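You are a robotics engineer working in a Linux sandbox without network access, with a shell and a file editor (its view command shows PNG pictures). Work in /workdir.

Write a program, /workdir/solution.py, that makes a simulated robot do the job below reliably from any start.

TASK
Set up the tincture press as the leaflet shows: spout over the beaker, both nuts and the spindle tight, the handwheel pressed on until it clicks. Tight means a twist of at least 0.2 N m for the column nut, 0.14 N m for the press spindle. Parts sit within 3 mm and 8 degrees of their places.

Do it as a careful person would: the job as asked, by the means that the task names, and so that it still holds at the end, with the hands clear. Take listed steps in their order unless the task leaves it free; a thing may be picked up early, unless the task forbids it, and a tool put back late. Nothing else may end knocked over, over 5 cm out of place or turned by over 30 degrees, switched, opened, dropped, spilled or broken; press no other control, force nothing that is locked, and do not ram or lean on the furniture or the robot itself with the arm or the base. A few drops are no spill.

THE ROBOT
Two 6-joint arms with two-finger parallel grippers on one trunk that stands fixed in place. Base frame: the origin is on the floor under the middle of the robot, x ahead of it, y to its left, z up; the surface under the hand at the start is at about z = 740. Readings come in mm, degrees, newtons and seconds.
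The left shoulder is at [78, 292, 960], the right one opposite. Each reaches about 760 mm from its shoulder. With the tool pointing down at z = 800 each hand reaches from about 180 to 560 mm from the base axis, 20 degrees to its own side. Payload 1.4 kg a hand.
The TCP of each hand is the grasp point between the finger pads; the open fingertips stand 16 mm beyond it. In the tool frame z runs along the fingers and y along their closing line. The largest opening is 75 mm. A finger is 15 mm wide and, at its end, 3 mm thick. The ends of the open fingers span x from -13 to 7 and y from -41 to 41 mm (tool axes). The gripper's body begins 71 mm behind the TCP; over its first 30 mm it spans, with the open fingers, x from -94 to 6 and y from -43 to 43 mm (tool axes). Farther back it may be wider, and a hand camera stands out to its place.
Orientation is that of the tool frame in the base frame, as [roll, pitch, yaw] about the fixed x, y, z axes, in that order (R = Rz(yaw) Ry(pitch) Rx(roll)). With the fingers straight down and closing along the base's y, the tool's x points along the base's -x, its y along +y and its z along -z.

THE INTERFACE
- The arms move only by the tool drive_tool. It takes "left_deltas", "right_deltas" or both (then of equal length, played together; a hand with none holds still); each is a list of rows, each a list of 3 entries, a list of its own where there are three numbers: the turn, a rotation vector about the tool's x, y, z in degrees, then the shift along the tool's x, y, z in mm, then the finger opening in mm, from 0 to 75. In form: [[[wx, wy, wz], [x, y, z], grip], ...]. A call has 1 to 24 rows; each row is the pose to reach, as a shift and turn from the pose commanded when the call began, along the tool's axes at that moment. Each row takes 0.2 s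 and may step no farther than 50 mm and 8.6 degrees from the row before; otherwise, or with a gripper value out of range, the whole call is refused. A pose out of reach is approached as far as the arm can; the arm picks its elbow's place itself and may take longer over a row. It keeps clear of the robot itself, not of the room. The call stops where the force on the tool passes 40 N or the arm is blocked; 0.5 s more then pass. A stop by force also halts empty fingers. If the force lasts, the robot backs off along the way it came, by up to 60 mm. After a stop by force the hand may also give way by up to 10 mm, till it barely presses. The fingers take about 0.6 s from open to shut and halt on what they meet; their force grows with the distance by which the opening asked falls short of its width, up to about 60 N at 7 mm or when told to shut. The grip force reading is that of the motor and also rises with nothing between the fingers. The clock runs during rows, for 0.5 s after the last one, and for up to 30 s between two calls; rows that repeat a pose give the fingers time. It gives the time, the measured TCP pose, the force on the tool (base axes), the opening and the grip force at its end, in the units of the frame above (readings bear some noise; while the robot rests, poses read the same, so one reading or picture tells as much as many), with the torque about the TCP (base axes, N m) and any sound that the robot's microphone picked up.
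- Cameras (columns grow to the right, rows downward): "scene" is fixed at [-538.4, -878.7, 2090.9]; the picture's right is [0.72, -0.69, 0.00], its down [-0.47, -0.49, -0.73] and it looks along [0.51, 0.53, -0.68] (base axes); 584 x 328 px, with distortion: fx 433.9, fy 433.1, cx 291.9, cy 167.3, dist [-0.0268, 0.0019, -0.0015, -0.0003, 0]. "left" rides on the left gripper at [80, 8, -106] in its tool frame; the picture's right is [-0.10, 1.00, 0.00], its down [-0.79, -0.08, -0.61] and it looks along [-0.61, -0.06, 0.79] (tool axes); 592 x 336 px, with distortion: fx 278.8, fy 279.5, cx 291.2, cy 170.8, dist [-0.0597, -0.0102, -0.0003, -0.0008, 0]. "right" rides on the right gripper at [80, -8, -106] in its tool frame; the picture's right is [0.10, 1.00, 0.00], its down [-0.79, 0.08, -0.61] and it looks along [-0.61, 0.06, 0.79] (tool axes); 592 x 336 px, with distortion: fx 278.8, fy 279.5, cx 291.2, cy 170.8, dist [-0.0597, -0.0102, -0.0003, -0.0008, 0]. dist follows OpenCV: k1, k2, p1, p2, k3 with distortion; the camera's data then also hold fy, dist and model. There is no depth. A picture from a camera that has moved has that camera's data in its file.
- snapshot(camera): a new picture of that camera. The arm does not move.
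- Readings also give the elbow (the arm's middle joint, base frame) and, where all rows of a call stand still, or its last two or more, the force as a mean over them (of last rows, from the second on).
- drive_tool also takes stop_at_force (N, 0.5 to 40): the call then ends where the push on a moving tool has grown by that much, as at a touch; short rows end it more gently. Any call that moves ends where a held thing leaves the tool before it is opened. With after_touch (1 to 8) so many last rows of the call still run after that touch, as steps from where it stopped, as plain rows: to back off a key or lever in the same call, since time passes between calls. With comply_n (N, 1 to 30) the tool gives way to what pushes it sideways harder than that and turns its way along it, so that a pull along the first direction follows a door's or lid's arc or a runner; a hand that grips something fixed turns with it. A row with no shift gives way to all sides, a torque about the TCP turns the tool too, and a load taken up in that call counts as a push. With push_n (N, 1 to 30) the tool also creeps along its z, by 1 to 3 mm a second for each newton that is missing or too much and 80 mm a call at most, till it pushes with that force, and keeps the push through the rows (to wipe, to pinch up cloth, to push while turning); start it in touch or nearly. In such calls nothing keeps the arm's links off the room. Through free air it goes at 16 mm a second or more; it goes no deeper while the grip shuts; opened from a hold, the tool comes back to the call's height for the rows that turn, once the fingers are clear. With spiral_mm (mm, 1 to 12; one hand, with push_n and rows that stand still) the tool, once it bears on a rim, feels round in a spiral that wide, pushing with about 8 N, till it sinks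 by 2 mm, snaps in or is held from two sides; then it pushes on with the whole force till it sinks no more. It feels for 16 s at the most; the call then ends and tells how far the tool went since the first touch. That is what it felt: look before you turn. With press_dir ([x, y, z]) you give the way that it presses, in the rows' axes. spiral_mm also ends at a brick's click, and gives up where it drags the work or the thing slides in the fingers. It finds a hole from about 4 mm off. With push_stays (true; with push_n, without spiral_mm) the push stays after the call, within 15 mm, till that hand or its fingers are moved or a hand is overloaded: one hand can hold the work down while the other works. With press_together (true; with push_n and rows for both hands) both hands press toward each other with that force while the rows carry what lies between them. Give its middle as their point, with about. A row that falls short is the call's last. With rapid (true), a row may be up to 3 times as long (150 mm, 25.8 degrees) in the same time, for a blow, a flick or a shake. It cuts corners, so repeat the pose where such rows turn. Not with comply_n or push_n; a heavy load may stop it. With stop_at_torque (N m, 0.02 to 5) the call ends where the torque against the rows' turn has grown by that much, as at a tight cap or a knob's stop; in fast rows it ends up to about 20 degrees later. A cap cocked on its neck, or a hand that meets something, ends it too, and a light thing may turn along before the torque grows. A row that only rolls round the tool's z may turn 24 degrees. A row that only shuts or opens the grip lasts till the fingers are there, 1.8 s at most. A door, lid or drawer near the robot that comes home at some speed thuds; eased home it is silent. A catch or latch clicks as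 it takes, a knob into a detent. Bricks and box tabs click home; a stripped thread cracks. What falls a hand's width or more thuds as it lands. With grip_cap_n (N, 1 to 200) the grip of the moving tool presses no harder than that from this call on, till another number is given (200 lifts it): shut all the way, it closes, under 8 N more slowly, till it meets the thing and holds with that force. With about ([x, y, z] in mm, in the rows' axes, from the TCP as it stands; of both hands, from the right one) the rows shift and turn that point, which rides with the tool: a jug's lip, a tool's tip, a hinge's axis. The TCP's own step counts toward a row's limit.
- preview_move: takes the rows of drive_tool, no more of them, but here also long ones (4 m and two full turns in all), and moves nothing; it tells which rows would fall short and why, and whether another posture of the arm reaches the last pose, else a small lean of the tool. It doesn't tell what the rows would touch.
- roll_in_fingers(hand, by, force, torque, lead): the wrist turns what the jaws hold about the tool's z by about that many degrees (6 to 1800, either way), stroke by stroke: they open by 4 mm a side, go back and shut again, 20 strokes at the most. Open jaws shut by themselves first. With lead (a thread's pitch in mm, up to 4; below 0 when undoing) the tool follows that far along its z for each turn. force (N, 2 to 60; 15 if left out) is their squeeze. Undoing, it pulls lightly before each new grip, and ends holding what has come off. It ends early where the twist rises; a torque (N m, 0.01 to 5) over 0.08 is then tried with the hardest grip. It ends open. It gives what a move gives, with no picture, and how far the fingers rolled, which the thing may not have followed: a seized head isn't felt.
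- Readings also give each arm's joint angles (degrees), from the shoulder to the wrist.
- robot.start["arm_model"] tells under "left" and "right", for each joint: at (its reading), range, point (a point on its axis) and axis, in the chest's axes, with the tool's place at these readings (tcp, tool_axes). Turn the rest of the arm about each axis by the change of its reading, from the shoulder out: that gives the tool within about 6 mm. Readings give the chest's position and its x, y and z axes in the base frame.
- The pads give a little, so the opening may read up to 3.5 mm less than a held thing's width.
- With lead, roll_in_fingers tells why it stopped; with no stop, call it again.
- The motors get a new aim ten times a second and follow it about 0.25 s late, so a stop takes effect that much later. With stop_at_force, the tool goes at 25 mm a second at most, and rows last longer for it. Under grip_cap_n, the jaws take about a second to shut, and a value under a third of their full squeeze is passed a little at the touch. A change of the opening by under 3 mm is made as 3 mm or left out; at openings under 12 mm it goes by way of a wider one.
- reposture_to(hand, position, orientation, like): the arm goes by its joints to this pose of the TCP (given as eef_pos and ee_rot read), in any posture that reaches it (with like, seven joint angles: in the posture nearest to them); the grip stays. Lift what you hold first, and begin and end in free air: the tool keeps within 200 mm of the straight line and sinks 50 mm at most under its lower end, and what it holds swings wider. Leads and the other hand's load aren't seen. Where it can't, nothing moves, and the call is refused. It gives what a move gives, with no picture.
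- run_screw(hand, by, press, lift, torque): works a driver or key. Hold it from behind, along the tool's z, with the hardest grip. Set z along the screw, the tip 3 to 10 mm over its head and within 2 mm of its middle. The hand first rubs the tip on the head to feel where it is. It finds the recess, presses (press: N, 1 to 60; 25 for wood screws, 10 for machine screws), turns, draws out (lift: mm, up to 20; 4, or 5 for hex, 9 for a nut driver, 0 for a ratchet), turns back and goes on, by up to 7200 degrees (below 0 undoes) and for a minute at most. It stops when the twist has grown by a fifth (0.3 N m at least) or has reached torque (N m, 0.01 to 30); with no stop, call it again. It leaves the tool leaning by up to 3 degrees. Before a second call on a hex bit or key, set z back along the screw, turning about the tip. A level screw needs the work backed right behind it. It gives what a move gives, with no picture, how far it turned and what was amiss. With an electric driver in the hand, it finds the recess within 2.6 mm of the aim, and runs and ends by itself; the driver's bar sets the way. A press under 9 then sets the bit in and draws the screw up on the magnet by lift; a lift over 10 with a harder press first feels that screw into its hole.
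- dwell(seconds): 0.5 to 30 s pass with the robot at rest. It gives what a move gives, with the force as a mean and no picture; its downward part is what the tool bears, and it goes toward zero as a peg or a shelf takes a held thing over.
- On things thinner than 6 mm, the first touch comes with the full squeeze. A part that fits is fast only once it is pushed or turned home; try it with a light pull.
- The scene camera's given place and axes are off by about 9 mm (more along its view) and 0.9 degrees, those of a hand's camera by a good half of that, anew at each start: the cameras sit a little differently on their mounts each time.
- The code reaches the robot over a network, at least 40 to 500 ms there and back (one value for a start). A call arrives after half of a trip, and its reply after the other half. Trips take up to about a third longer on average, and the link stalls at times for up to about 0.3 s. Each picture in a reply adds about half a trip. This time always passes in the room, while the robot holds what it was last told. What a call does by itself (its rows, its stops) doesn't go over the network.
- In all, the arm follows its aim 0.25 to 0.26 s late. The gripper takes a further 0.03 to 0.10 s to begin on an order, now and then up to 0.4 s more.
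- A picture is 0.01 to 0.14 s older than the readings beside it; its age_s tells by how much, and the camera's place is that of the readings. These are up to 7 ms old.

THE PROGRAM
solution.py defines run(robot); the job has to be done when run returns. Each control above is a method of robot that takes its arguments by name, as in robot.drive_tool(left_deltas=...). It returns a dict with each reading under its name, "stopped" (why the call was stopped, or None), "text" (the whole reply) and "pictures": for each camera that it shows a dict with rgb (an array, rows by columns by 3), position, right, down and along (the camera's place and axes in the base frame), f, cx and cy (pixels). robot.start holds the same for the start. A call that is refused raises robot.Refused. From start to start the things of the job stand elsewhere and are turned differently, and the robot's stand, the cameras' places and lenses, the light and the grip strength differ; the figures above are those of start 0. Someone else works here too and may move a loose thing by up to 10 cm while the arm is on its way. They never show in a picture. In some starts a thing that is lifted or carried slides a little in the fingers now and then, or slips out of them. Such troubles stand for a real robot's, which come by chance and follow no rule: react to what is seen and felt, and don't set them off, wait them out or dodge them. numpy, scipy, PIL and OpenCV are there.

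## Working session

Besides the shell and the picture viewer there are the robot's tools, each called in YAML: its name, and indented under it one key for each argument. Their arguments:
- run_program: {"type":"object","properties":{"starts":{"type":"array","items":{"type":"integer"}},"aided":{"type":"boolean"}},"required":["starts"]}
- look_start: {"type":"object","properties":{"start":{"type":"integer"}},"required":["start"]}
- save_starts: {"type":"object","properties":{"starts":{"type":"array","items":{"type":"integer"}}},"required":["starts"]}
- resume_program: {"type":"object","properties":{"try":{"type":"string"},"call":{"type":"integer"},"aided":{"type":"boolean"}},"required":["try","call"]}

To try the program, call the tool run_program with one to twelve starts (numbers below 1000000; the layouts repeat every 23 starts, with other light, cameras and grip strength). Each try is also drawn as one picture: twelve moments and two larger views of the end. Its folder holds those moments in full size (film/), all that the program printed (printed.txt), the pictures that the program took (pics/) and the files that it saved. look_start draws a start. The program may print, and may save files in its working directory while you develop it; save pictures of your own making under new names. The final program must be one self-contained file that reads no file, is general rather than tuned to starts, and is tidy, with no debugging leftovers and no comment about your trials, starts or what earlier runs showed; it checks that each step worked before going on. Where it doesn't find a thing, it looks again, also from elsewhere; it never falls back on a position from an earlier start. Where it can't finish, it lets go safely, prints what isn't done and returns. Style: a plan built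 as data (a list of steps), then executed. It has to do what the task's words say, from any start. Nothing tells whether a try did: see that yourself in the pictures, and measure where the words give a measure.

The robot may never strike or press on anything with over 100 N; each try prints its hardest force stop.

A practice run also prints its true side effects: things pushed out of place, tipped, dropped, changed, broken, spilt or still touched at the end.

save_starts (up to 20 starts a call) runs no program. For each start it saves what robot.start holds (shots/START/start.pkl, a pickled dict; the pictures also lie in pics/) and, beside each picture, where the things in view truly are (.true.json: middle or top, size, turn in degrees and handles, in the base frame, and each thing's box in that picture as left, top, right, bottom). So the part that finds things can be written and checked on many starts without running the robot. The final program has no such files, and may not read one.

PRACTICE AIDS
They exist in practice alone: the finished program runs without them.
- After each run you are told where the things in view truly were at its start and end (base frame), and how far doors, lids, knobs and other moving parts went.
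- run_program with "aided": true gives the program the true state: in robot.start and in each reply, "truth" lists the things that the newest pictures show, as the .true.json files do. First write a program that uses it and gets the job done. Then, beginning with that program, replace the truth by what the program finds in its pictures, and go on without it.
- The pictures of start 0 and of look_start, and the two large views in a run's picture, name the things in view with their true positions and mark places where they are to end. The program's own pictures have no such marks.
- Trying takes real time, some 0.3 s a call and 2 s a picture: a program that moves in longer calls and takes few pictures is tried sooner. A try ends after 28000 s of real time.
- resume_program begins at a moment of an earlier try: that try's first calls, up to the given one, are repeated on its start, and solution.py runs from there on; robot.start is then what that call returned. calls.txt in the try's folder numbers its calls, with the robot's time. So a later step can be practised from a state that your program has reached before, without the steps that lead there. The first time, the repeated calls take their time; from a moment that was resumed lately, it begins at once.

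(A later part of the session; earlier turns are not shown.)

```bash
cd /workdir; cat src/i_carrier.py
```

```text
# ---------------------------------------------------------------- taking, setting down and drawing over the table

RELAY = 1.5  # the cost of setting a part down and taking it up once more
STEP = 15.0
FINGERTIP = np.array([0.0, 0, 16])
FINGER_WAIST = np.array([[7, 7, -10], [7, -7, -10], [-29, 4, -10], [-29, -4, -10]])
# Points on top of the low parts, most of them in holes, where a fingertip can draw them along.
TOUCH_POINTS = {"bar": ((0, 0, 22), (-72, 0, 17.8), (72, 0, 17.8)), "plate": ((0, 0, 10),), "nut": ((0, 0, 14),),
                "wheel": ((0, 0, 18),), "block": ((0, 0, 24),), "piston": ((0, 0, 29.5),), "pan": ((0, 0, 10),),
                "spindle": ((-12.8, 0, 67.5),), "herb": ((0, 0, 48),)}


@dataclass
class Haul:
    """A way to draw a part over the table: by which of its points, with which hand pose, and through which poses."""
    cost: float
    point: np.ndarray
    path: np.ndarray
    in_the_way: list
    arm: Arm = None
    hand: np.ndarray = None


class Carrier(Scout):
    """Moves parts about on the table and gets them into the right hand."""

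    def __init__(self, robot):
        super().__init__(robot)
        self.whim, self.chance, self.waiting = 0.0, np.random.default_rng(0), set()

    def best(self, costs, whim=0.0):
        """The index of the least cost; after a setback, of one of the lesser ones."""
        if np.isinf(costs.min(initial=np.inf)):
            raise Setback("the arms cannot get there")
        return best_of(costs + (self.whim + whim) * self.chance.random(costs.shape))

    def see_held(self, arm, eyes, *others, slip=1.0, doubt=False):
        """Updates how the held part lies in the fingers, with a wider search if it may have swung or slid."""
        thing = arm.held
        if arm.empty:
            raise Setback(f"the {thing.kind} slipped out of the fingers")
        self.belief.let_slip(thing, slip)
        self.see(eyes, *others, thing)
        views = sorted((view for view in self.views if len(view.outline(thing, self.things)[0]) > 30),
                       key=lambda view: view.supports[thing])
        if views and views[0].supports[thing] < (0.8 if doubt else 0.5 if len(views) == 1 else 0.4):
            swings = [pose(rot_y(angle), [0, 0, 8 + slide]) @ pose(p=[0, 0, -8]) @ thing.local
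                      for angle in span(24, 6) for slide in (0, 5)]
            self.belief.let_slip(thing, 2)
            before = self.belief.saved()
            self.belief.loosen(thing, np.array([3, 3, 3, 1, 1, 1]) * (len(views) - 1))
            supports = [self.belief.match(view, thing, 0.4, swings if view is views[0] else None) for view in views]
            gain = np.mean(supports) - np.mean([view.supports[thing] for view in views])
            if max(supports) >= 0.6 and gain > (0.1 if doubt else 0.13):
                return True
            self.belief.restore(before)
        return thing.support >= 0.4

    def grasp(self, arm, thing, spin, grip):
        """Takes up the part that the hand hovers over, by a grip turned round it. Tells whether it was still there."""
        handling, lift, hold = HANDLING[thing.kind], 20 if thing.parent is None else 35, spin @ grip

        def miss():
            return norm(arm.pose[:3, 3] - (thing.pose @ hold)[:3, 3])

        arm.glide(backed_off(thing.pose @ hold, 22))
        self.see([arm], thing)
        if thing.support < 0.25:
            self.withdraw(arm, 48)
            return False
        arm.glide(thing.pose @ hold, speed=8)
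        for leeway in (3.5, 4, 5, 6.5):
            if miss() > 2:
                arm.settle(thing.pose @ hold)
            self.see([arm], thing)
            if miss() < leeway:
                break
        else:
            raise Setback(f"the hand did not get to the {thing.kind}")
        arm.jaws(0, 5, grip_cap_n=handling.force)
        local = inverse(arm.pose) @ thing.pose @ spin
        if not handling.fits(arm.opening):
            arm.jaws(handling.coming(thing))
            raise Setback(f"the jaws missed the {thing.kind}")
        local[1, 3] = inverse(grip)[1, 3]
        self.belief.put(thing, arm, local, (1.5, 1.5, 1, 2, 2, 2))
        arm.held = thing
        arm.glide(raised(arm.pose, lift), backed_off(raised(arm.pose, lift), 50 - lift), speed=15)
        self.see_held(arm, [arm])
        return True

    def take(self, thing, onward):
        """Takes a part with the arm and grip that suit best; `onward()` prices, per arm and grip, what follows."""
        if thing not in self.things and not self.search(thing, [], IN_REACH):
            raise Setback(f"the {thing.kind} is nowhere to be seen")
        handling, moves = HANDLING[thing.kind], 0
        thing.fell |= self.whim > 0.9
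        for attempt in range(10):
            self.stand_up(thing)
            costs = self.taking(thing, handling.grips)
            cramped = costs.min() > 4.5 - min(3 * self.whim, 2.5) * (moves == 0)
            if cramped and thing.parent is None and moves < 6 and self.free_up(thing):
                moves += 1
                continue
            arm = self.reach_for(thing, handling.grips, costs + onward(costs.min(1))[:, None], attempt - moves - 1)
            if arm:
                return arm
        raise Setback(f"the {thing.kind} could not be taken")

    def taking(self, thing, grips, places=None):
        """Per arm, place and grip: the cost of taking the part up or setting it down; by default, where it is."""
        places = likenesses(thing.kind, thing.pose) if places is None else places
        return np.array([self.room.table_costs(arm.side, thing, places, grips) for arm in self.arms])

    def reach_for(self, thing, grips, costs, whim):
        """Goes for the cheapest of the grips. Returns the arm if it then holds the part."""
        a, k, g = self.best(costs, max(whim, 0))
        arm, spin, tumble = self.arms[a], inverse(thing.pose) @ likenesses(thing.kind, thing.pose)[k], thing.tumble
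        self.make_way(arm)
        self.travel(arm, backed_off(thing.pose @ spin @ grips[g], 70), HANDLING[thing.kind].coming(thing))
        there = self.confirm(arm, thing) and thing.tumble == tumble
        return arm if there and self.grasp(arm, thing, spin, grips[g]) else None

    def stand_up(self, thing):
        """Turns a part that has fallen over upright again, a quarter turn at a time."""
        for attempt in range(8):
            if thing.tumble == TUMBLES[thing.kind][0]:
                return
            grips = fallen_grips(thing.kind, thing.tumble)
            (places, crowding), (relays, later) = (self.room.stops(thing, (), thing.tumble - by) for by in (90, 0))
            onward = (self.taking(thing, grips, places) + crowding[..., None]).min((1, 2), initial=np.inf)
            there = self.taking(thing, grips, relays)
            later = later + (there + onward[:, None, None]).min((0, 3)) + RELAY
            onward = np.minimum(onward, (there + later[..., None]).min((1, 2), initial=np.inf))
            arm = self.reach_for(thing, grips, self.taking(thing, grips) + onward[:, None], attempt / 4)
            if arm:
                self.set_down(arm, np.vstack([places, relays]), np.vstack([crowding, later]))
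        raise Setback(f"the {thing.kind} could not be stood up")

    def let_go(self, arm):
        """Opens the jaws on the held part and draws the hand back."""
        opening, arm.held = HANDLING[arm.held.kind].loose, None
        arm.jaws(opening, 3)
        self.withdraw(arm, 30)

    def slip_off(self, arm):
        """Lets go where the fingers have hardly any room: they open by a crack and close again above the part."""
        top, crack = arm.held.skin[:, 2].max(), arm.opening + 3.2
        arm.glide(raised(arm.pose, 2), speed=4)
        arm.held = None
        for _ in range(3):
            arm.jaws(crack, 3)
            arm.glide(raised(arm.pose, max(3, top + 3 - apply(arm.pose, PAD)[:, 2].min())), speed=4)
            arm.jaws(crack - 12, 3)
            if arm.opening < crack - 9:
                break
        else:
            arm.jaws(crack, 3)
        self.withdraw(arm, 30)

    def set_down(self, arm, places, extra):
        """Sets the held part down in the one of those poses that suits best, given an extra cost for each."""
        thing = arm.held
        for gap in (0, 5, 10):  # a part that has shifted in the fingers may no longer reach the table before the hand
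            costs = self.room.table_costs(arm.side, thing, raised(places, gap), inverse(thing.local)[None])[..., 0]
            if np.isfinite(costs + extra).any():
                break
        place = places[self.best(costs + extra)]
        self.make_way(arm)
        self.travel(arm, raised(place @ inverse(thing.local), 30))
        self.see_held(arm, [arm])
        arm.bear([raised(place, gap) @ inverse(thing.local)], thing.local[:3, 3], -1.5 * UP, speed=8, shake=1.2)
        arm.relax()
        self.belief.lay(thing, pose(place[:3, :3], [*thing.position[:2], place[2, 3]]), 3)
        self.let_go(arm)
        self.see([arm], thing)

    def nearest_side(self, thing):
        return min(SIGN, key=lambda side: reach_of(side, thing.middle))

    def fetch(self, thing, seating):
        """Gets a part into a hand that can seat it, if need be by way of the table. `seating` prices an arm's grips."""
        grips = HANDLING[thing.kind].grips
        direct = np.array([seating(arm.side, grips) for arm in self.arms])
        alike = 1 if thing.kind == "spindle" else min(24, len(HANDLING[thing.kind].turns))

        def relays():
            places, crowding = self.room.stops(thing)
            there = self.taking(thing, grips, places)
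            later = (there + direct[:, None, None]).min((0, 3)).reshape(-1, alike, 24 // alike).min(1)
            return places, there, np.tile(later, alike) + crowding + RELAY

        def onward(taking):
            if (taking + direct).min() < taking.min() + direct.min() + RELAY:
                return direct
            _, there, later = relays()
            return np.minimum(direct, (there + later[..., None]).min((1, 2), initial=np.inf))

        for relayed in range(4):
            arm = thing.parent if isinstance(thing.parent, Arm) else self.take(thing, onward)
            grip = inverse(thing.local)[None]
            cost = seating(arm.side, grip)[0] - relayed
            if cost < direct.min() + RELAY:
                return arm
            places, _, later = relays()
            if cost < (self.room.table_costs(arm.side, thing, places, grip)[..., 0] + later).min(initial=np.inf):
                return arm
            self.set_down(arm, places, later)
        raise Setback(f"no grip on the {thing.kind} suits its seat")

    def put_aside(self, thing, keep_off):
        places, crowding = self.room.stops(thing, [keep_off])
        there = self.taking(thing, HANDLING[thing.kind].grips, places)
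        arm = self.take(thing, lambda _: (there + crowding[..., None]).min((1, 2), initial=np.inf))
        self.set_down(arm, places, crowding + np.min([reach_of(side, places[..., 3]) for side in SIGN], 0) / 400)

    def holds(self, thing):
        """Points by which a part can be drawn, each with hand poses and their extra costs."""
        if thing is self.base:
            heights = (75, 95, 115, 135)
            grips = np.vstack([pinch(height, 8, PITCHES[4::2]) for height in heights])
            for at in COLUMNS:
                hands = (thing.pose @ pose(rot_z(ANY_TURN[::2]), [*at, 0]))[:, None] @ grips
                yield np.r_[at, 110], hands.reshape(-1, 4, 4), np.tile(np.repeat(heights, len(grips) // 4) / 60, 24)
        for point in np.array(TOUCH_POINTS.get(thing.kind, ()), float):
            hands = pokes(apply(thing.pose, point) + UP, ANY_TURN, [0, 15, 30, 38, 45, 50, 55, 59, 62],
                          [0, 45, -45, 65, -65, 110, -110])
            steepness = apply(hands, FINGER_WAIST)[..., 2].min(1) - apply(thing.pose, point)[2]
            yield point, hands, (180 - tilt_of(hands)) / 80 + 2.5 * np.exp(-steepness / 7)

    def plan_haul(self, thing, merit, worth):
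        """The best way to draw a part to where `merit` is low, if it costs less than `worth`."""
        opening, foot, hauls, starts = 34 if thing is self.base else 0, foot_of(thing), [], {}
        maps = {other: apart_from(other.skin) for other in self.room.standing(thing)}
        movable = [other for other in maps if self.can_take(other)]
        lengths = STEP * np.arange(1, 21)
        for point, hands, extra in self.holds(thing):
            places = [thing.pose]
            for _ in lengths:
                places.append(drawn(thing.shape, places[-1], point, STEP * heading(np.arange(0, 360, 10.0))))
            places = np.stack(places[1:], 1)
            off_table = on_map(self.room.off_table, apply(places, np.array([thing.shape.middle, point]))).max(-1) > -15
            astray = self.room.outside(apply(places, foot)).max(-1) > 30
            costs = merit(places) + lengths / 400 + np.where(np.cumsum(off_table | astray, 1) > 0, np.inf, 0)
            met = {}
            for other, gaps in maps.items():
                now, gap = on_map(gaps, apply(thing.pose, foot)).min() - 3, on_map(gaps, apply(places, foot)).min(-1)
                met[other] = np.cumsum(gap < np.minimum(now, 8 + 0.07 * lengths), 1) > 0
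                met[other] |= (gap < min(now, 0.22 * thing.shape.height)) & (other in movable)
                costs = costs + np.where(met[other], RELAY if other in movable else np.inf, 0)
            extra = extra + self.whim * self.chance.random(len(hands))
            starts[tuple(point)] = [(hands, extra + self.room.costs(
                arm.side, [hands, backed_off(hands, 20), backed_off(hands, 50)], opening)) for arm in self.arms]
            for way, step in np.argwhere(costs < worth):
                in_the_way = [other for other in met if met[other][way, step]]
                hauls.append(Haul(costs[way, step], point, places[way, :step + 1], in_the_way))
        hauls.sort(key=lambda haul: haul.cost)
        best, before = Haul(np.inf, None, None, []), thing.local
        least = min(costs.min() for each in starts.values() for _, costs in each) if starts else np.inf
        for haul in hauls[:40] + hauls[40:400:6]:
            for arm, (hands, costs) in zip(self.arms, starts[tuple(haul.point)]):
                kept = np.flatnonzero(haul.cost + costs < best.cost)
                costs = costs[kept]
                for thing.local in haul.path[[-1, len(haul.path) // 2]]:
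                    there = shifted(hands[kept], apply(thing.local, haul.point) - apply(before, haul.point))
                    stages = [there, backed_off(there, 35)]
                    costs = costs + 0.5 * self.room.costs(arm.side, stages, opening, haul.in_the_way)
                thing.local = before
                if haul.cost + costs.min(initial=np.inf) < best.cost:
                    best = replace(haul, cost=haul.cost + costs.min(), arm=arm, hand=hands[kept[costs.argmin()]])
        return best if best.cost < least + worth + 1 else None

    def can_take(self, thing):
        """Whether a part is within easy reach and not itself waiting for room."""
        if thing.kind not in HANDLING or thing in self.waiting:
            return False
        hands = likenesses(thing.kind, thing.pose)[:, None] @ HANDLING[thing.kind].grips
        return any((self.room.awkwardness(side, hands)[tilt_of(hands) > 124] < 1.5).any() for side in SIGN)

    def haul(self, thing, merit, worth):
        """Clears the way and draws a part along, if a way is worth it. Tells whether one was."""
        for _ in range(8):
            haul = self.plan_haul(thing, merit, worth)
            if haul is None:
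                return False
            if haul.in_the_way:
                swept = apart_from(apply(np.vstack([thing.pose[None], haul.path]), foot_of(thing)).reshape(-1, 3))
                nearest = min(haul.in_the_way, key=lambda other: other.middle[0])
                self.put_aside(nearest, swept - 15 - thing.shape.height / 7)
                continue
            hold = inverse(thing.pose) @ haul.hand
            self.make_way(haul.arm, haul.path[len(haul.path) // 2][:3, 3])
            self.travel(haul.arm, backed_off(haul.hand, 50), 34 if thing is self.base else 0)
            if self.see([haul.arm], thing) if thing is self.base else self.confirm(haul.arm, thing):
                self.drag(haul.arm, thing, haul.point, thing.pose @ hold, apply(haul.path[-1], haul.point))
                return True
            self.search(thing, self.views, norm(CELLS - thing.middle[:2]) < 130)
        raise Setback(f"the way for the {thing.kind} could not be cleared")

    def poke(self, arm, thing, hand, way):
        """Presses a fingertip on a part, a little short of its point, so that drawing it lets it sink into the hole."""
        hold = inverse(thing.pose) @ shifted(hand, -2 * unit(way))
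        for rise in (10, 5):
            arm.settle(raised(thing.pose @ hold, rise), speed=8)
            self.see([arm], thing)
        hand = raised(thing.pose @ hold, -2)
        with contextlib.suppress(Stop):
            arm.bear([hand], FINGERTIP, arm.bearable(FINGERTIP, -8 * UP))
        return hand

    def drag(self, arm, thing, point, hand, to):
        """Pinches the base by a column, or presses a fingertip on a part, and draws that point to a place."""
        way, tip = (to - apply(thing.pose, point)) * [1, 1, 0], apply(inverse(hand) @ thing.pose, point)
        if thing is self.base:
            force = 6 * unit(way)
            arm.settle(hand, speed=8)
            arm.jaws(0, 4, grip_cap_n=30)
        else:
            hand = self.poke(arm, thing, hand, way)
            force = (4 + 0.5 * HANDLING[thing.kind].weight) * unit(way) + arm.bearable(FINGERTIP, -8 * UP)
        eyes, going = [arm.other, arm] if thing is self.base else [arm], True
        for share in np.linspace(0, 1, 1 + math.ceil(norm(way) / 45))[1:]:
            before = apply(arm.pose, tip)
            try:
                arm.bear([shifted(hand, share * way)], tip, force, speed=8)
            except Stop:
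                going = False
            T = drawn(thing.shape, thing.pose, point, (apply(arm.pose, tip) - before) * [1, 1, 0])
            self.belief.lay(thing, T, 5)
            self.belief.loosen(arm.stance, PLAY)
            guesses = [turned(T, angle, apply(T, point)) for angle in span(24, 6)]
            if not (self.see(eyes, thing, guesses=guesses) and going):
                break
        arm.relax()
        if thing is self.base:
            arm.jaws(34)
        self.withdraw(arm, 45)
        thing.fell |= thing.shape.height > 40
        self.belief.unsettle(thing, 3)
        self.see(eyes, thing)
        if thing is self.base:
            self.belief.unsettle(thing, 7)
            self.examine(thing.middle, 380, thing)
        if thing.support < 0.55:
            self.search(thing, self.views, norm(CELLS - thing.middle[:2]) < 130)

    def free_up(self, thing):
        """Draws a part nearer, or else takes away what stands before it. Tells whether there was a way to."""
        if not self.can_take(thing) and self.draw_near(thing):
            return True
        back = (shoulder(self.nearest_side(thing)) - thing.middle) * [1, 1, 0]
        lane = apart_from(np.vstack([thing.skin, thing.skin + unit(back) * np.clip(norm(back) - 450, 0, 170)])) - 45
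        near = [other for other in self.room.standing(thing)
                if on_map(lane, other.skin).min() < 0 and self.can_take(other)]
        if not near:
            return self.draw_near(thing)
        self.waiting.add(thing)
        try:
            self.put_aside(min(near, key=lambda other: on_map(lane, other.skin).min() - other.shape.height), lane)
        finally:
            self.waiting.remove(thing)
        return True

    def draw_near(self, thing):
        """Draws a part that no hand can take to where one can."""
        handling = HANDLING[thing.kind]
        spins = pose()[None] if thing.kind == "spindle" else handling.spins[::1 + len(handling.turns) // 16]
        hands = (spins[:, None] @ handling.grips[::2]).reshape(-1, 4, 4)
        crowd = np.min([apart_from(other.skin) for other in self.room.standing(thing)], 0)

        def merit(places):
            tries = places[..., None, :, :] @ hands
            slant = ((180 - tilt_of(tries)) / 40) ** 2
            ease = np.min([self.room.awkwardness(side, tries) + slant for side in SIGN], (0, -1))
            return ease + 3 * np.exp(-on_map(crowd, apply(places, foot_of(thing))).min(-1).clip(0, None) / 15)

        return self.haul(thing, merit, 7)
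```

```bash
cd /workdir; cat src/f_planning.py
```

```text
# ---------------------------------------------------------------- grips

ANY_TURN = np.arange(0, 360, 7.5)
PAD = np.array([[7.0, 0, -10], [7, 0, 16], [-8, 0, 16], [-29, 0, -10]])
PITCHES = np.arange(-20.0, 61, 5)
TALL_PITCHES = np.arange(-35.0, 61, 5)  # on a tall part the hand can also lean far back
CAMERA = np.array([80.0, 8, -106])
HOVER = 22.0


def pinch(tip_height, rise, pitches=PITCHES, at=(0.0, 0.0), yaw=0.0):
    """Hand poses with the tips at a height and the pads' middle, `rise` higher, on a vertical line."""
    hands = hand_pose(np.zeros(3), 0, pitches)
    rim = apply(hands, np.vstack([np.linspace(a, b, 60) for a, b in zip(PAD, np.roll(PAD, 1, 0))]))
    lowest = rim[..., 2].min(1)
    across = np.ma.masked_where(np.abs(rim[..., 2] - lowest[:, None] - rise) > 0.5, rim[..., 0])
    places = np.c_[-(across.min(1) + across.max(1)).data / 2, 0 * lowest, tip_height - lowest]
    return pose(rot_z(yaw), [*at, 0]) @ shifted(hands, places)


def pokes(point, yaws, pitches, rolls):
    """Hand poses that rest the tips of the shut fingers on a point."""
    yaw, pitch, roll = grid(yaws, pitches, rolls).T
    hands = hand_pose(np.zeros(3), yaw, pitch) @ pose(rot_z(roll))
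    tips = apply(hands, grid([-8.0, 7], [-3, 3], [16]))
    low = tips[..., 2] < tips[..., 2].min(1, keepdims=True) + 0.5
    return shifted(hands, point - (tips * low[..., None]).sum(1) / low.sum(1, keepdims=True))


def backed_off(T, by, climb=0.5):
    """Hand poses drawn back and up, so that what was between the fingers stays in view."""
    return shifted(T, by * unit(climb * UP - T[..., :3, 2]))


@dataclass
class Handling:
    """How a kind of part is held: hand poses in its frame, and the turns that leave it looking the same."""
    grips: np.ndarray
    width: float
    force: float = 30.0
    weight: float = 0.4
    turns: tuple = tuple(ANY_TURN)
    gap: float = 20.0
    release: float = 10.0
    lean: tuple = (0.0, 70.0)  # the hand's pitch that suits the seat best, and the leeway

    def fits(self, opening):
        """Whether jaws that have shut to this opening can be holding the part."""
        return max(self.width - 5.5, 1.5) < opening < self.width + 3.5

    def coming(self, thing):
        """The opening with which the jaws come to the part; on the press they have less room."""
        return min(75, self.width + (max(self.release, 6) if isinstance(thing.parent, Thing) else self.gap))

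    @property
    def loose(self):
        return min(75, self.width + self.release)

    @property
    def spins(self):
        return pose(rot_z(np.array(self.turns, float)))


HANDLING = {
    "beaker": Handling(pinch(18, 8, TALL_PITCHES), 40, force=15),
    "pan": Handling(np.vstack([pinch(7, 7, PITCHES[::2], 37.3 * heading(a)[:2], a + way)
                               for a in range(-45, 226, 15) for way in (90, -90) if heading(a + way)[1] > -0.3]),
                    3.5, turns=(0,), release=11),
    "plate": Handling(pinch(3.5, 3.5), 53, gap=18, release=2, lean=(17, 12)),
    "basket": Handling(pinch(45, 8, TALL_PITCHES), 58, force=20, gap=17),
    "herb": Handling(pinch(28, 6, TALL_PITCHES), 48, force=6, weight=0.2),
    "piston": Handling(pinch(15, 6), 21.6),
    "block": Handling(pinch(6, 8), 44),
    "bar": Handling(pinch(3, 7), 30, force=60, weight=2.5, turns=(0, 180)),
    "nut": Handling(pinch(3, 6), 28, force=60, weight=0.5, release=12),
    "spindle": Handling(np.vstack([hand_pose(67.5 * UP, yaw, way * np.arange(30.0, 141, 7.5)) @ pose(p=[2, 0, -8])
                                   for yaw, way in ((0, 1), (180, -1))]), 26, force=60, weight=1.1, release=12),
    "wheel": Handling(pinch(5, 7), 57, force=60, gap=18),
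}


def likenesses(kind, T):
    """The poses in which a part looks as it does in T."""
    return T @ HANDLING[kind].spins if kind in HANDLING and not on_its_side(tilt_of(T)) else T[None]


def fallen_grips(kind, tumble):
    """Hand poses in the frame of a part that has fallen over, from which the wrist can turn it back."""
    T = raised(lying(kind, 0, 0, 0, tumble), -TABLE)
    points = apply(T, np.outer([1, 1.4], SHAPES[kind].solids[0].corners().mean(0)))
    pitches = np.r_[-40.0:-10:5, 45:71:5]
    grips = [pinch(max(z - 7, 3), 7, pitches, (x, 0), yaw) for x, _, z in points for yaw in (0, 180)]
    return inverse(T) @ np.vstack(grips)


# ---------------------------------------------------------------- the table from above

CELL = 4.0
CELLS = grid(np.arange(130, 860, CELL), span(860, CELL)).reshape(-1, len(span(860, CELL)), 2)


def reach_of(side, points):
    return norm(points[..., :2] - shoulder(side)[:2])


def apart_from(points):
    """A map of the cells' distances from the convex hull of some points; inside it they are negative."""
    mask = np.zeros(CELLS.shape[:2], np.uint8)
    corners = (points[:, :2] - CELLS[0, 0])[:, ::-1] / CELL
    cv2.fillConvexPoly(mask, cv2.convexHull((16 * corners).astype(np.int32)), 1, shift=4)
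    return CELL * (cv2.distanceTransform(1 - mask, cv2.DIST_L2, 5) - cv2.distanceTransform(mask, cv2.DIST_L2, 5))


def on_map(values, points):
    cells = np.clip((points[..., :2] - CELLS[0, 0]) / CELL + 0.5, 0, np.array(values.shape) - 1).astype(int)
    return values[cells[..., 0], cells[..., 1]]


def foot_of(thing):
    """Points of the thing's own frame that outline it from above."""
    return thing.shape.skin[thing.shape.skin[:, 2] < (16 if thing.kind in ("base", "bar") else 100)]


def drawn(shape, T, point, by):
    """The pose of a part that trails behind one of its points when that is drawn over the table."""
    at = apply(T, point)
    lever = (at - apply(T, shape.middle)) * [1, 1, 0]
    turn = np.cross(lever, by)[..., 2] / ((0.75 * shape.radius) ** 2 + norm(lever) ** 2)
    return shifted(turned(T, np.degrees(turn), at), by)


# ---------------------------------------------------------------- free postures and paths

# Turns of the shoulder and the elbow that lift the hand.
LIFTS = ((-8, 4), (-12, 0), (-18, 10), (-22, 0), (0, -14), (-12, -14), (-32, 22), (-35, 5), (-55, 30), (-55, 10),
         (-25, -20), (-75, 40))


class Room:
    """Judges postures and paths by their distance from the things, the table and the robot itself."""

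    def __init__(self, things, arms):
        self.things, self.arms = things, {arm.side: arm for arm in arms}
        self.beyond, self.off_table = np.zeros((200, 200)), None

    def mark_free(self):
        """The table surely reaches as far as the parts; unknown furniture may stand anywhere but before them."""
        self.off_table = apart_from(np.vstack([thing.skin for thing in self.things]))
        unknown = np.ones((200, 200), np.uint8)
        for thing in self.things:
            for side in SIGN if abs(thing.position[1]) < 150 else ["left" if thing.position[1] > 0 else "right"]:
                corners = np.vstack([thing.skin[:, :2], shoulder(side)[:2], [0, 0]])
                cv2.fillConvexPoly(unknown, cv2.convexHull((corners[:, ::-1] / 10 + [100, 50]).astype(np.int32)), 0)
        self.beyond = 10 * cv2.distanceTransform(unknown, cv2.DIST_L2, 3)

    def outside(self, points):
        cells = np.clip(points[..., :2] / 10 + [50, 100], 0, 199).astype(int)
        return self.beyond[cells[..., 0], cells[..., 1]]

    def standing(self, but):
        return [thing for thing in self.things if thing.parent is None and thing is not but]

    @staticmethod
    def gaps(points, radii, shape, T):
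        """Per posture, the least distance of the balls from a shape."""
        near = norm(points - apply(T, shape.middle)) - radii < shape.radius + 40
        found = np.full(near.shape, 40.0)
        found[near] = shape.distance(apply(inverse(T), points[near])) - np.broadcast_to(radii, near.shape)[near]
        return found.min(-1)

    def clearances(self, side, q, opening, skip=(), load=None):
        """Per posture: the distances from the table, from unknown furniture, the body and each thing."""
        points, radii = arm_balls(side, q, opening)
        if load is not None:
            points = np.concatenate([points, apply(forward(side, q), load)], -2)
            radii = np.r_[radii, np.zeros(len(load))]
        points, height = points.astype(np.float32), points[..., 2] - radii - TABLE
        room = np.maximum(70 + 0.45 * height - self.outside(points) - radii, height - 280)
        body = self.gaps(points[..., 8:, :], (radii + np.where(radii > 34, 14, 8))[8:], BODY, pose())
        return np.stack([height.min(-1), room.min(-1), body]
                        + [self.gaps(points, radii, thing.shape, thing.pose)
                           for thing in self.things if thing not in skip and not isinstance(thing.parent, Arm)], -1)

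    def awkwardness(self, side, *stages):
        """How near each candidate comes to the limits of the arm. A stage holds one hand pose for each."""
        postures = [solve(side, hands) for hands in stages]
        least = np.min([self.arms[side].slack(q) for q in postures], 0)
        return np.where(least > 4, 3 * np.exp(-least.clip(0) / 6) + ((postures[0][..., 4] - 90) / 70) ** 2, np.inf)

    def costs(self, side, stages, opening, skip=()):
        """Adds to the candidates' awkwardness how near they come to the things. A grip once taken may graze them."""
        costs = self.awkwardness(side, *stages)
        graze = 4 * any(isinstance(thing.parent, Arm) for thing in skip)
        flat, open_ones = costs.reshape(-1), np.flatnonzero(np.isfinite(costs))
        for part in np.array_split(open_ones, 1 + len(open_ones) // 300) if len(open_ones) else ():
            gaps = np.min([self.clearances(side, solve(side, hands.reshape(-1, 4, 4)[part]), opening, skip)
                           for hands in stages], 0)
            flat[part] += 2 * np.exp(-np.maximum(gaps[:, 2:], 0) / 6).sum(1) + np.maximum(-gaps[:, 1], 0) / 15
            overlap = 0.5 - np.minimum(gaps[:, 0] + 2 * graze, gaps[:, 2:].min(1))
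            flat[part] += np.where(overlap > graze, np.inf, 1.5 * overlap.clip(0))
        return flat.reshape(costs.shape)

    def table_costs(self, side, thing, places, grips):
        """For each place and grip: taking the thing up or setting it down."""
        hands = places[..., None, :, :] @ grips
        return self.costs(side, (hands, raised(hands, 20), backed_off(hands, 35), backed_off(hands, 70)),
                          HANDLING[thing.kind].coming(thing), [thing])

    def seat_costs(self, side, thing, seats, grips, entry):
        """For each seat and grip: lowering the thing, in view from `entry` above it, and drawing the hand back."""
        hands, handling = seats[:, None] @ grips, HANDLING[thing.kind]
        costs = self.costs(side, (hands, raised(hands, entry + HOVER), backed_off(hands, 15), backed_off(hands, 30)),
                           handling.loose, [thing])
        eyes = apply(raised(hands, entry + 4), CAMERA * [1, SIGN[side], 1]).reshape(-1, 3)
        hidden = self.hidden(eyes, np.tile(raised(seats[0], entry + 4)[:3, 3], (len(eyes), 1)), thing)
        pitch, leeway = handling.lean
        return costs + 1.5 * hidden.reshape(costs.shape) + ((180 - tilt_of(hands) - pitch) / leeway) ** 2

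    def hidden(self, eyes, points, but=None):
        """Which of the points a thing hides from the eyes."""
        frames = [(thing.shape, inverse(thing.pose)) for thing in self.things if thing is not but]
        return np.any([shape.hides(apply(T, eyes), apply(T, points)) for shape, T in frames], 0)

    def sweeps(self, side, thing, T, grips, sink, rise, longest):
        """For each grip: the cost of the best stroke round the upright thing at T, its first yaw and its last."""
        handling = HANDLING[thing.kind]
        hands = (T @ handling.spins)[:, None] @ grips
        turning = self.costs(side, [hands, raised(hands, -sink)], handling.loose, [thing])
        coming = self.costs(side, [raised(hands, rise), backed_off(hands, 15), backed_off(hands, 32)],
                            handling.loose, [thing])
        free = turning < np.minimum(turning.min(0) + 2, 9)
        steps = np.cumprod([np.roll(free, k, 0) for k in range(1 + int(longest / 7.5))], 0).sum(0) - 1
        costs = np.where(steps > 3, (turning + coming) / 2 + 25 / np.maximum(steps, 1), np.inf)
        first, each = costs.argmin(0), np.arange(len(grips))
        return costs[first, each], ANY_TURN[first], ANY_TURN[first] - 7.5 * steps[first, each]

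    def stops(self, thing, keep_off=(), tumble=None):
        """Poses in which a part could wait on the table, per spot and yaw, and what the crowding there costs."""
        gaps = np.min([*keep_off, *(apart_from(other.skin) for other in self.standing(thing))], 0)
        spots = CELLS[::5, ::5][((gaps > 15) & (self.off_table < -15))[::5, ::5]]
        places = shifted(lying(thing.kind, 0, 0, ANY_TURN[::2], tumble), np.c_[spots, np.zeros(len(spots))][:, None])
        feet = apply(places, foot_of(thing)[::2])
        gap = on_map(gaps, feet).min(-1)
        crowding = np.where((gap > 8) & (on_map(self.off_table, feet).max(-1) < 10), np.exp(-gap.clip(0) / 20), np.inf)
        left, right = (np.abs(reach_of(side, spots) - 330).clip(70) for side in SIGN)
        costs, chosen = np.minimum(crowding, 1.5).mean(1) * 200, []
        for far in (np.maximum(left, right), left, right) * 3:
            if np.isfinite(costs.min(initial=np.inf)):
                chosen.append((costs + far).argmin())
                costs[norm(spots - spots[chosen[-1]]) < 50] = np.inf
        return places[chosen], crowding[chosen]

    def margins(self, arm, q, opening):
        load = None if arm.held is None else apply(arm.held.local, arm.held.shape.skin)
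        gaps = self.clearances(arm.side, q, opening, load=load)
        gaps[:, 1] += 40
        own, radii = arm_balls(arm.side, q, opening)
        other, other_radii = arm_balls(arm.other.side, arm.other.stance.true_joints(), arm.other.opening)
        big, other_big = radii > 5, other_radii > 5
        apart = norm(own[:, big, None] - other[other_big]) - radii[big, None] - other_radii[other_big]
        return np.minimum(gaps.min(1), apart.min((1, 2)) - 50)

    def vantage(self, arm, opening, points, elevations, distances, crosswise=False):
        """A posture from which the arm's camera sees the points; if asked, from another side than the other one's."""
        target, other = points.mean(0), arm.other
        azimuth, elevation, distance, aside, below = grid(np.arange(0, 360, 15.0), elevations, distances,
                                                          [-24, 0, 24], [12, 20]).T
        eyes = target + distance[:, None] * (rot_z(azimuth) @ rot_y(-elevation))[..., 0]
        hands = hand_pose(np.zeros(3), azimuth + 180 + aside, 52 - elevation + below)
        q = solve(arm.side, shifted(hands, eyes - apply(hands, arm.mount.local[:3, 3])))
        across = np.abs(heading(azimuth - bearing(apply(other.pose, other.mount.local[:3, 3]) - target))[:, 1])
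        costs = (distance / 250 / (0.3 + (across if crosswise else 1)) + np.abs(elevation - elevations[1]) / 80
                 + np.exp(-arm.slack(q) / 6) + norm(q - arm.joints) / 600)
        order = [k for k in np.argsort(costs) if arm.slack(q[k]) > 5][:400]
        balls, radii = arm_balls(other.side, other.stance.true_joints(), other.opening)
        best = (np.inf, None)
        for k in order:
            if costs[k] < best[0] and self.margins(arm, q[k][None], opening)[0] > 25:
                rays = unit(eyes[k] - points)[:, None]
                to_balls = balls - points[:, None]
                along = np.clip((to_balls * rays).sum(-1), 0, distance[k])
                hidden = (norm(to_balls - along[..., None] * rays) < 0.8 * radii + 3).any(1)
                hidden |= self.hidden(eyes[k], points + 16 * rays[:, 0])
                best = min(best, (costs[k] + 3 * hidden.mean(), k))
        return None if best[1] is None else q[best[1]]

    @staticmethod
    def clear_of(side, q):
        """A posture, and others with the hand lifted or drawn back from it."""
        T = forward(side, q)
        lifted = q + [[0, a, b, -a - b, 0, 0] for a, b in LIFTS]
        back = solve(side, np.array([backed_off(T, by, climb) for by in (70, 140) for climb in (0, 0.5, 1.5)]))
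        return np.vstack([q, np.clip(np.vstack([lifted, back]), LOW + 3, HIGH - 3)])

    def route(self, arm, goal, opening):
        """The shortest of some paths through the joints' space that keeps clear of everything."""
        start = arm.stance.true_joints()
        ends = forward(arm.side, np.array([start, goal]))[:, :3, 3]
        at_ends = np.minimum(self.margins(arm, np.array([start, goal]), opening), 30)
        nodes = [self.clear_of(arm.side, q) for q in (start, goal)]

        @functools.lru_cache(maxsize=None)
        def shortfall(a, b):
            qa, qb = nodes[a[0]][a[1]], nodes[b[0]][b[1]]
            q = np.linspace(qa, qb, 2 + int(np.abs(qb - qa).max() / 2.5))
            wanted = np.minimum((at_ends + 0.2 * norm(forward(arm.side, q)[:, None, :3, 3] - ends)).min(1), 33) - 4
            return ((wanted - self.margins(arm, q, opening)) / (9 + 0.35 * wanted.clip(0))).max()

        def waypoints(path):
            return [nodes[end][k] for end, k in path]

        def flaw(path):
            worst = 0.0
            for leg in (0, 2, 1):
                worst = max(worst, shortfall(path[leg], path[leg + 1]) if worst < 1 else 0)
            return worst

        paths = [((0, 0), (0, a), (1, b), (1, 0)) for a in range(len(nodes[0])) for b in range(len(nodes[1]))]
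        paths.sort(key=lambda path: norm(np.diff(waypoints(path), axis=0)).sum())
        best = next((path for path in paths if flaw(path) <= 0), None) or min(paths, key=flaw)
        if flaw(best) >= 1:
            raise Barred("no free path")
        return np.array(waypoints(best))
```

```bash
cd /workdir; cat src/h_scout.py src/k_plan.py; cat tmp/t87.py; cat dev/mk2.sh
```

```text
# ---------------------------------------------------------------- looking and getting about

# Pairs of hand poses (x, y, yaw, pitch) from which the two cameras see all of the table between them.
LOOKOUTS = (((337, 460, -30, 0), (337, -140, -30, 0)), ((380, 300, -35, 3), (380, -380, -60, 8)),
            ((330, 380, -5, 12), (340, -330, -28, 12)), ((260, 330, 10, 0), (280, -340, 0, 0)),
            ((337, 140, 25, 0), (337, -460, 30, 0)))
SEARCH_POINTS = grid([290.0, 470, 650], span(500, 200), [TABLE + 10])


class Scout:
    """Keeps track of where things are, and takes the arms past them."""

    def __init__(self, robot):
        self.belief, self.link = Belief(), Link(robot)
        self.arms = [Arm(self.link, side, self.belief) for side in SIGN]
        self.things, self.room = self.belief.things, Room(self.belief.things, self.arms)
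        self.arms[0].other, self.arms[1].other = self.arms[::-1]
        self.parts = [Thing(kind, pose()) for kind in TONES for _ in range(2 if kind == "nut" else 1)]
        self.base, self.views = self.part("base"), []

    def part(self, kind):
        return next(thing for thing in self.parts if thing.kind == kind)

    def see(self, arms, *wanted, guesses=None):
        """Takes pictures and updates the wanted things, then whatever else shows well. Guesses are for the last."""
        self.views = [arm.look() for arm in arms]
        for thing in self.things:
            thing.support = 0.0
        for view in self.views:
            for thing in dict.fromkeys(wanted):
                tried = guesses if thing is wanted[-1] and thing.support < 0.4 else None
                view.supports[thing] = self.belief.match(view, thing, 0.4, tried)
                thing.support = max(thing.support, view.supports[thing])
            for thing in self.things:
                if thing not in wanted and norm(thing.middle - view.camera()[:3, 3]) < 420:
                    thing.support = max(thing.support, self.belief.match(view, thing, 0.65, tries=1))
        if wanted and wanted[-1].kind == "pan" and wanted[-1].support >= 0.4:
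            self.belief.find_spout(self.views, wanted[-1], 25)
        return all(thing.support >= 0.4 for thing in wanted)

    def elbow_room(self, arm):
        return self.room.margins(arm, arm.stance.true_joints()[None], arm.opening)[0]

    def travel(self, arm, goal, opening=None):
        """Takes the arm to a pose or a posture along a free path."""
        q = solve(arm.side, goal) if goal.ndim == 2 else goal
        if arm.slack(q) < -5:
            raise Setback("a pose is out of reach")
        if opening is not None and opening < arm.opening - 10 and self.elbow_room(arm) > 25:
            arm.jaws(opening, 3)
        for patient in (True, True, False):
            path = self.room.route(arm, q, max(opening or 0, arm.opening))
            arm.droop = 0.6 * arm.droop
            rows = arm.led(arm.pace(path - arm.offset - arm.stance.play, *((25, 6) if arm.held else ())))
            first_half = np.arange(len(rows) + 1) < len(rows) // 2
            grips = np.where(first_half, arm.grip, arm.grip if opening is None else opening)
            with contextlib.suppress(Strayed if patient else ()):
                return arm.run(rows + rows[-1:], grips, free=True)

    def park(self, arm, facing=None):
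        """Takes the arm up and aside, out of the other one's way; if asked, with its camera towards a point."""
        angles = SIGN[arm.side] * np.array([20.0, 45, 70, 0])
        places = shoulder(arm.side) + 200 * heading(angles) + 70 * UP
        yaws = angles if facing is None else np.clip(bearing(facing - places), angles - 80, angles + 80)
        q = solve(arm.side, hand_pose(places, yaws, 10))
        q = q[np.minimum(self.room.margins(arm, q, 75), 30).argmax()]
        if norm(q - arm.joints) > 15:
            self.travel(arm, q)

    def make_way(self, arm, facing=None):
        """Parks the other arm; where this one bars its way, this one first."""
        try:
            self.park(arm.other, facing)
        except Barred:
            self.park(arm)
            self.park(arm.other, facing)

    def reaches(self, arm, q, opening):
        """Takes the arm to a posture that it can do without. Tells whether it got there."""
        try:
            if q is not None and norm(q - arm.joints) > 5:
                self.travel(arm, q, opening)
        except Barred:
            return False
        return q is not None

    def withdraw(self, arm, distance):
        """Draws the hand back from what it is near, as far as the arm's reach allows."""
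        shares = np.array([0.2, 0.4, 0.7, 1])
        hands = np.array([backed_off(arm.pose, distance * shares[:, None], climb) for climb in (0.5, 0, 1.5, 50)])
        q = solve(arm.side, hands)
        gaps = np.where(arm.slack(q) > -2, self.room.clearances(arm.side, q, arm.opening)[..., 2:].min(-1), -np.inf)
        merit = np.minimum.accumulate(np.minimum(gaps, 2), 1) + 12 * shares - 0.3 * np.arange(len(hands))[:, None]
        if np.isfinite(merit.max()):
            return arm.glide(hands[best_of(-merit)], speed=10)
        rows = arm.led(arm.pace(np.array([arm.joints, arm.joints - [0, distance / 7, 0, 0, 0, 0]]), 10))
        arm.run(rows + rows[-1:])

    def survey(self):
        """Looks over the table, learns the cameras' places and the arms' errors, and finds the parts."""
        for arm in self.arms:
            x, y, z = arm.pose[:3, 3]
            arm.regain(solve(arm.side, hand_pose([x, y, max(z, 995)], 0, 8 if z < 1010 else 15)))
        views = []
        for pair in LOOKOUTS:
            goals = {arm: solve(arm.side, hand_pose([x, y, 1000], yaw, pitch))
                     for arm, (x, y, yaw, pitch) in zip(self.arms, pair)}
            drive({arm: (arm.pace(np.array([arm.aim, q])) + [q], 75) for arm, q in goals.items()})
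            views += [arm.look() for arm in self.arms]
        for k, arm in enumerate(self.arms):
            arm.mount.local = find_mount(views[k::2], arm.nominal)
            for view, beside in zip(views[k::2], views[1 - k::2]):
                view.cover_robot(beside.stance)
            arm.table_tone = table_tone(views[k::2])
        line_up(self.belief, views, LANDMARKS, 110)
        line_up(self.belief, views, LANDMARKS + ("nut",), 35)
        with self.belief.recalling(views):
            unclear = [thing for thing in self.parts if not pick_out(self.belief, views, thing, IN_REACH)[0]]
        for arm in self.arms:
            self.belief.loosen(arm, np.full(6, 0.3))
        for thing in unclear:
            if self.base in self.things:
                self.room.mark_free()
            self.search(thing, views, IN_REACH)
        if self.base not in self.things:
            raise Setback("the base is nowhere to be seen")
        self.room.mark_free()

    def search(self, thing, views, allowed):
        """Looks for a part in some pictures, then more closely at likely places, then all over the table."""
        views, examined, last_seen = list(views), [], thing.middle if thing in self.things else np.zeros(3)
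        everywhere = list(SEARCH_POINTS[np.argsort(norm(SEARCH_POINTS - last_seen))])
        while True:
            with self.belief.recalling(views):
                found, likely = pick_out(self.belief, views, thing, allowed if len(examined) < 2 else IN_REACH)
            if found:
                return True
            points = [point for point in likely[:2] + [last_seen] * (thing in self.things) + everywhere
                      if all(norm(point - other) > 70 for other in examined)]
            if not points or len(examined) > 16:
                return False
            examined.append(points[0])
            views += self.examine(points[0], 230 + 1.2 * thing.shape.radius)

    def examine(self, point, distance, *wanted, guesses=None):
        """A picture of a point from above, if an arm can get one."""
        for arm in sorted(self.arms, key=lambda arm: reach_of(arm.side, point)):
            if arm.held is None and reach_of(arm.side, point) < 800:
                self.make_way(arm)
                q = self.room.vantage(arm, 75, point + grid([-25, 25], [-25, 25], [0]), [35, 52, 66],
                                      distance * np.array([1, 1.2, 1.5]))
                if self.reaches(arm, q, 75):
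                    self.see([arm], *wanted, guesses=guesses)
                    return self.views
        return []

    def confirm(self, arm, thing):
        """Looks whether a part, and those beside it, still lie where they did. Tells whether all of them do."""
        before, stance = thing.pose, arm.stance
        if thing.parent is not None:
            self.belief.loosen(thing, LOOSE)
            upright = pose(rot_z(yaw_of(thing.local)), thing.local[:3, 3])
            self.see([arm], self.base, thing, guesses=[thing.local, *tipped(upright, 0)])
            return thing.support >= 0.4
        self.belief.unsettle(thing, 4)
        self.see([arm])
        view, unmoved = self.views[0], True
        for other in self.room.standing(thing):
            whole = len(other.shape.outline(apply(inverse(other.pose), view.camera()[:3, 3]))[0])
            if (other.support < 0.35 and norm(other.middle - thing.middle) < 200
                    and len(view.outline(other, self.things)[0]) > 0.45 * whole):
                was = other.middle
                pick_out(self.belief, [view], other, norm(CELLS - was[:2]) < 130)
                unmoved &= norm(other.middle - was) < 15
        if not self.search(thing, [view], norm(CELLS - thing.middle[:2]) < 130):
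            raise Setback(f"the {thing.kind} is nowhere to be seen")
        unmoved &= row_length(before, thing.pose, 15, 15) < 1
        if unmoved and arm.stance is not stance:
            self.make_way(arm)
            self.travel(arm, thing.pose @ inverse(before) @ stance.tool(), stance.opening)
        return unmoved


# ---------------------------------------------------------------- the plan

@dataclass
class Step:
    says: str
    action: object
    arguments: tuple = ()
    needed: bool = True


def make_plan():
    """The leaflet's steps in their order."""
    beaker = Seat("beaker", "base", 20, 4, slack=2.5, at=BEAKER_RING)
    pan = Seat("pan", "base", 62, 6, marks=((0, 0, 0), (0, -45, 0)), aim=1.4)
    plate = Seat("plate", "pan", 3, 7, slack=2.8, play=2.6)
    basket = Seat("basket", "plate", 0, 11)
    herb = Seat("herb", "basket", 10, 60, halt=35, slack=4, aim=2)
    piston = Seat("piston", "basket", 58, 12, slack=3)
    block = Seat("block", "piston", 25, 5, slack=3)
    bar = Seat("bar", "base", COLUMN_TOP, 27.5, rub=6, marks=((-72, 0, 0), (72, 0, 0)), reach=380)
    nuts = [Seat("nut", "base", 196.3, 8.7, halt=8, slack=3, at=at, reach=390, pitch=1.25, twist=0.3)
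            for at in COLUMNS]
    spindle = Seat("spindle", "bar", -15, 37, halt=20, slack=4, reach=340, pitch=5, twist=0.22)
    wheel = Seat("wheel", "spindle", 73, 12, slack=5.5, reach=360)
    lower, upper = [beaker, pan, plate, basket, herb, piston, block], [bar, *nuts, spindle, wheel]
    return [
        Step("find the parts", Fitter.survey),
        Step("draw the base near", Fitter.place_base, (lower,), needed=False),
        Step("stand the beaker in the brass ring", Fitter.stack, (beaker,)),
        Step("set the drip pan in the steel ring, its spout over the beaker", Fitter.stack, (pan,)),
        Step("lay the drain plate on the pan's pin", Fitter.stack, (plate,)),
        Step("stand the basket round the plate", Fitter.stack, (basket,)),
        Step("put the herb bundle in the basket", Fitter.stack, (herb,)),
        Step("put the piston in the basket", Fitter.stack, (piston,)),
        Step("set the pressure block on the piston", Fitter.stack, (block,)),
        Step("draw the base nearer", Fitter.place_base, (upper,), needed=False),
        Step("lay the crossbar on the columns", Fitter.stack, (bar,)),
        Step("tighten the first column nut", Fitter.screw_on, (nuts[0],)),
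        Step("tighten the second column nut", Fitter.screw_on, (nuts[1],)),
        Step("screw the spindle in tight", Fitter.screw_on, (spindle,)),
        Step("press the handwheel on until it clicks", Fitter.press_on, (wheel,)),
        Step("take the hands clear", Fitter.clear_off),
    ]


def succeeds(action, *arguments):
    try:
        action(*arguments)
    except Exception as setback:
        print("Setback:", setback)
        return False
    return True


def carry_out(fitter, step):
    """Does a step; after a setback, frees the hands and goes about it a little differently."""
    for fitter.whim in (0.0, 0.5, 1.0, 1.5, 2.0, 1.0, 2.0)[:7 if step.needed else 3]:
        if succeeds(step.action, fitter, *step.arguments):
            return True
        any(succeeds(fitter.recover) for _ in range(3))
    return False


def run(robot):
    fitter, plan = Fitter(robot), make_plan()
    for number, step in enumerate(plan):
        if carry_out(fitter, step):
            print("Done:", step.says)
        elif step.needed:
            for arm in fitter.arms:
                succeeds(fitter.lower_and_let_go, arm)
            succeeds(fitter.clear_off)
            print("Not done:", "; ".join(left.says for left in plan[number:-1] if left.needed))
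            return
    print("The press is set up.")
import sys;sys.path.insert(0,'/workdir/dev')
from rp import *
import traceback
def setup(step,base,loose,run='028_start57'):
    w=state(run,f'step{step:02d}')
    w.base.local=on_table(*base)
    seen=set()
    for kind,x,y,yaw in loose:
        t=next(t for t in w.parts if t.kind==kind and t not in seen and t.parent is None);seen.add(t);t.local=lying(kind,x,y,yaw)
    fake(w,99)
    return w
if __name__=='__main__':
    w=setup(11,(432,156,-77),[('nut',458,-322,0),('nut',363,-16,0),('spindle',544,-227,-30),('wheel',401,-195,0),('rest',538,-350,0)])
    seat=make_plan()[11].arguments[0];seat.thing=w.part_for(seat);print(seat.thing.middle,w.place(seat)[:3,3])
    g=HANDLING['nut'].grips
    print('direct',[w.seating(seat)(s,g).round(1) for s in SIGN]);print('taking',w.taking(seat.thing,g).min(1).round(1))
    for tumble in (90,180):
        seat.thing.local=lying('nut',363,-16,0,tumble);print(tumble,seat.thing.middle)
        try:tr(w.stand_up,seat.thing)
        except Setback as e:print('SETBACK',e)
# usage: mk2.sh L ... ; runs mocks two at a time
sh mk.sh
printf '%s\n' "$@" | xargs -P2 -I{} sh -c 'python dev/mock.py {} > tmp/m{}.txt 2>&1'
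for a in "$@"; do tail -${N:-3} tmp/m$a.txt; grep -h "FAIL\|SETB\|Error\|MOCK\|^  File" tmp/mock/$a/notes.txt | tail -${K:-8} | cut -c1-170; done
```

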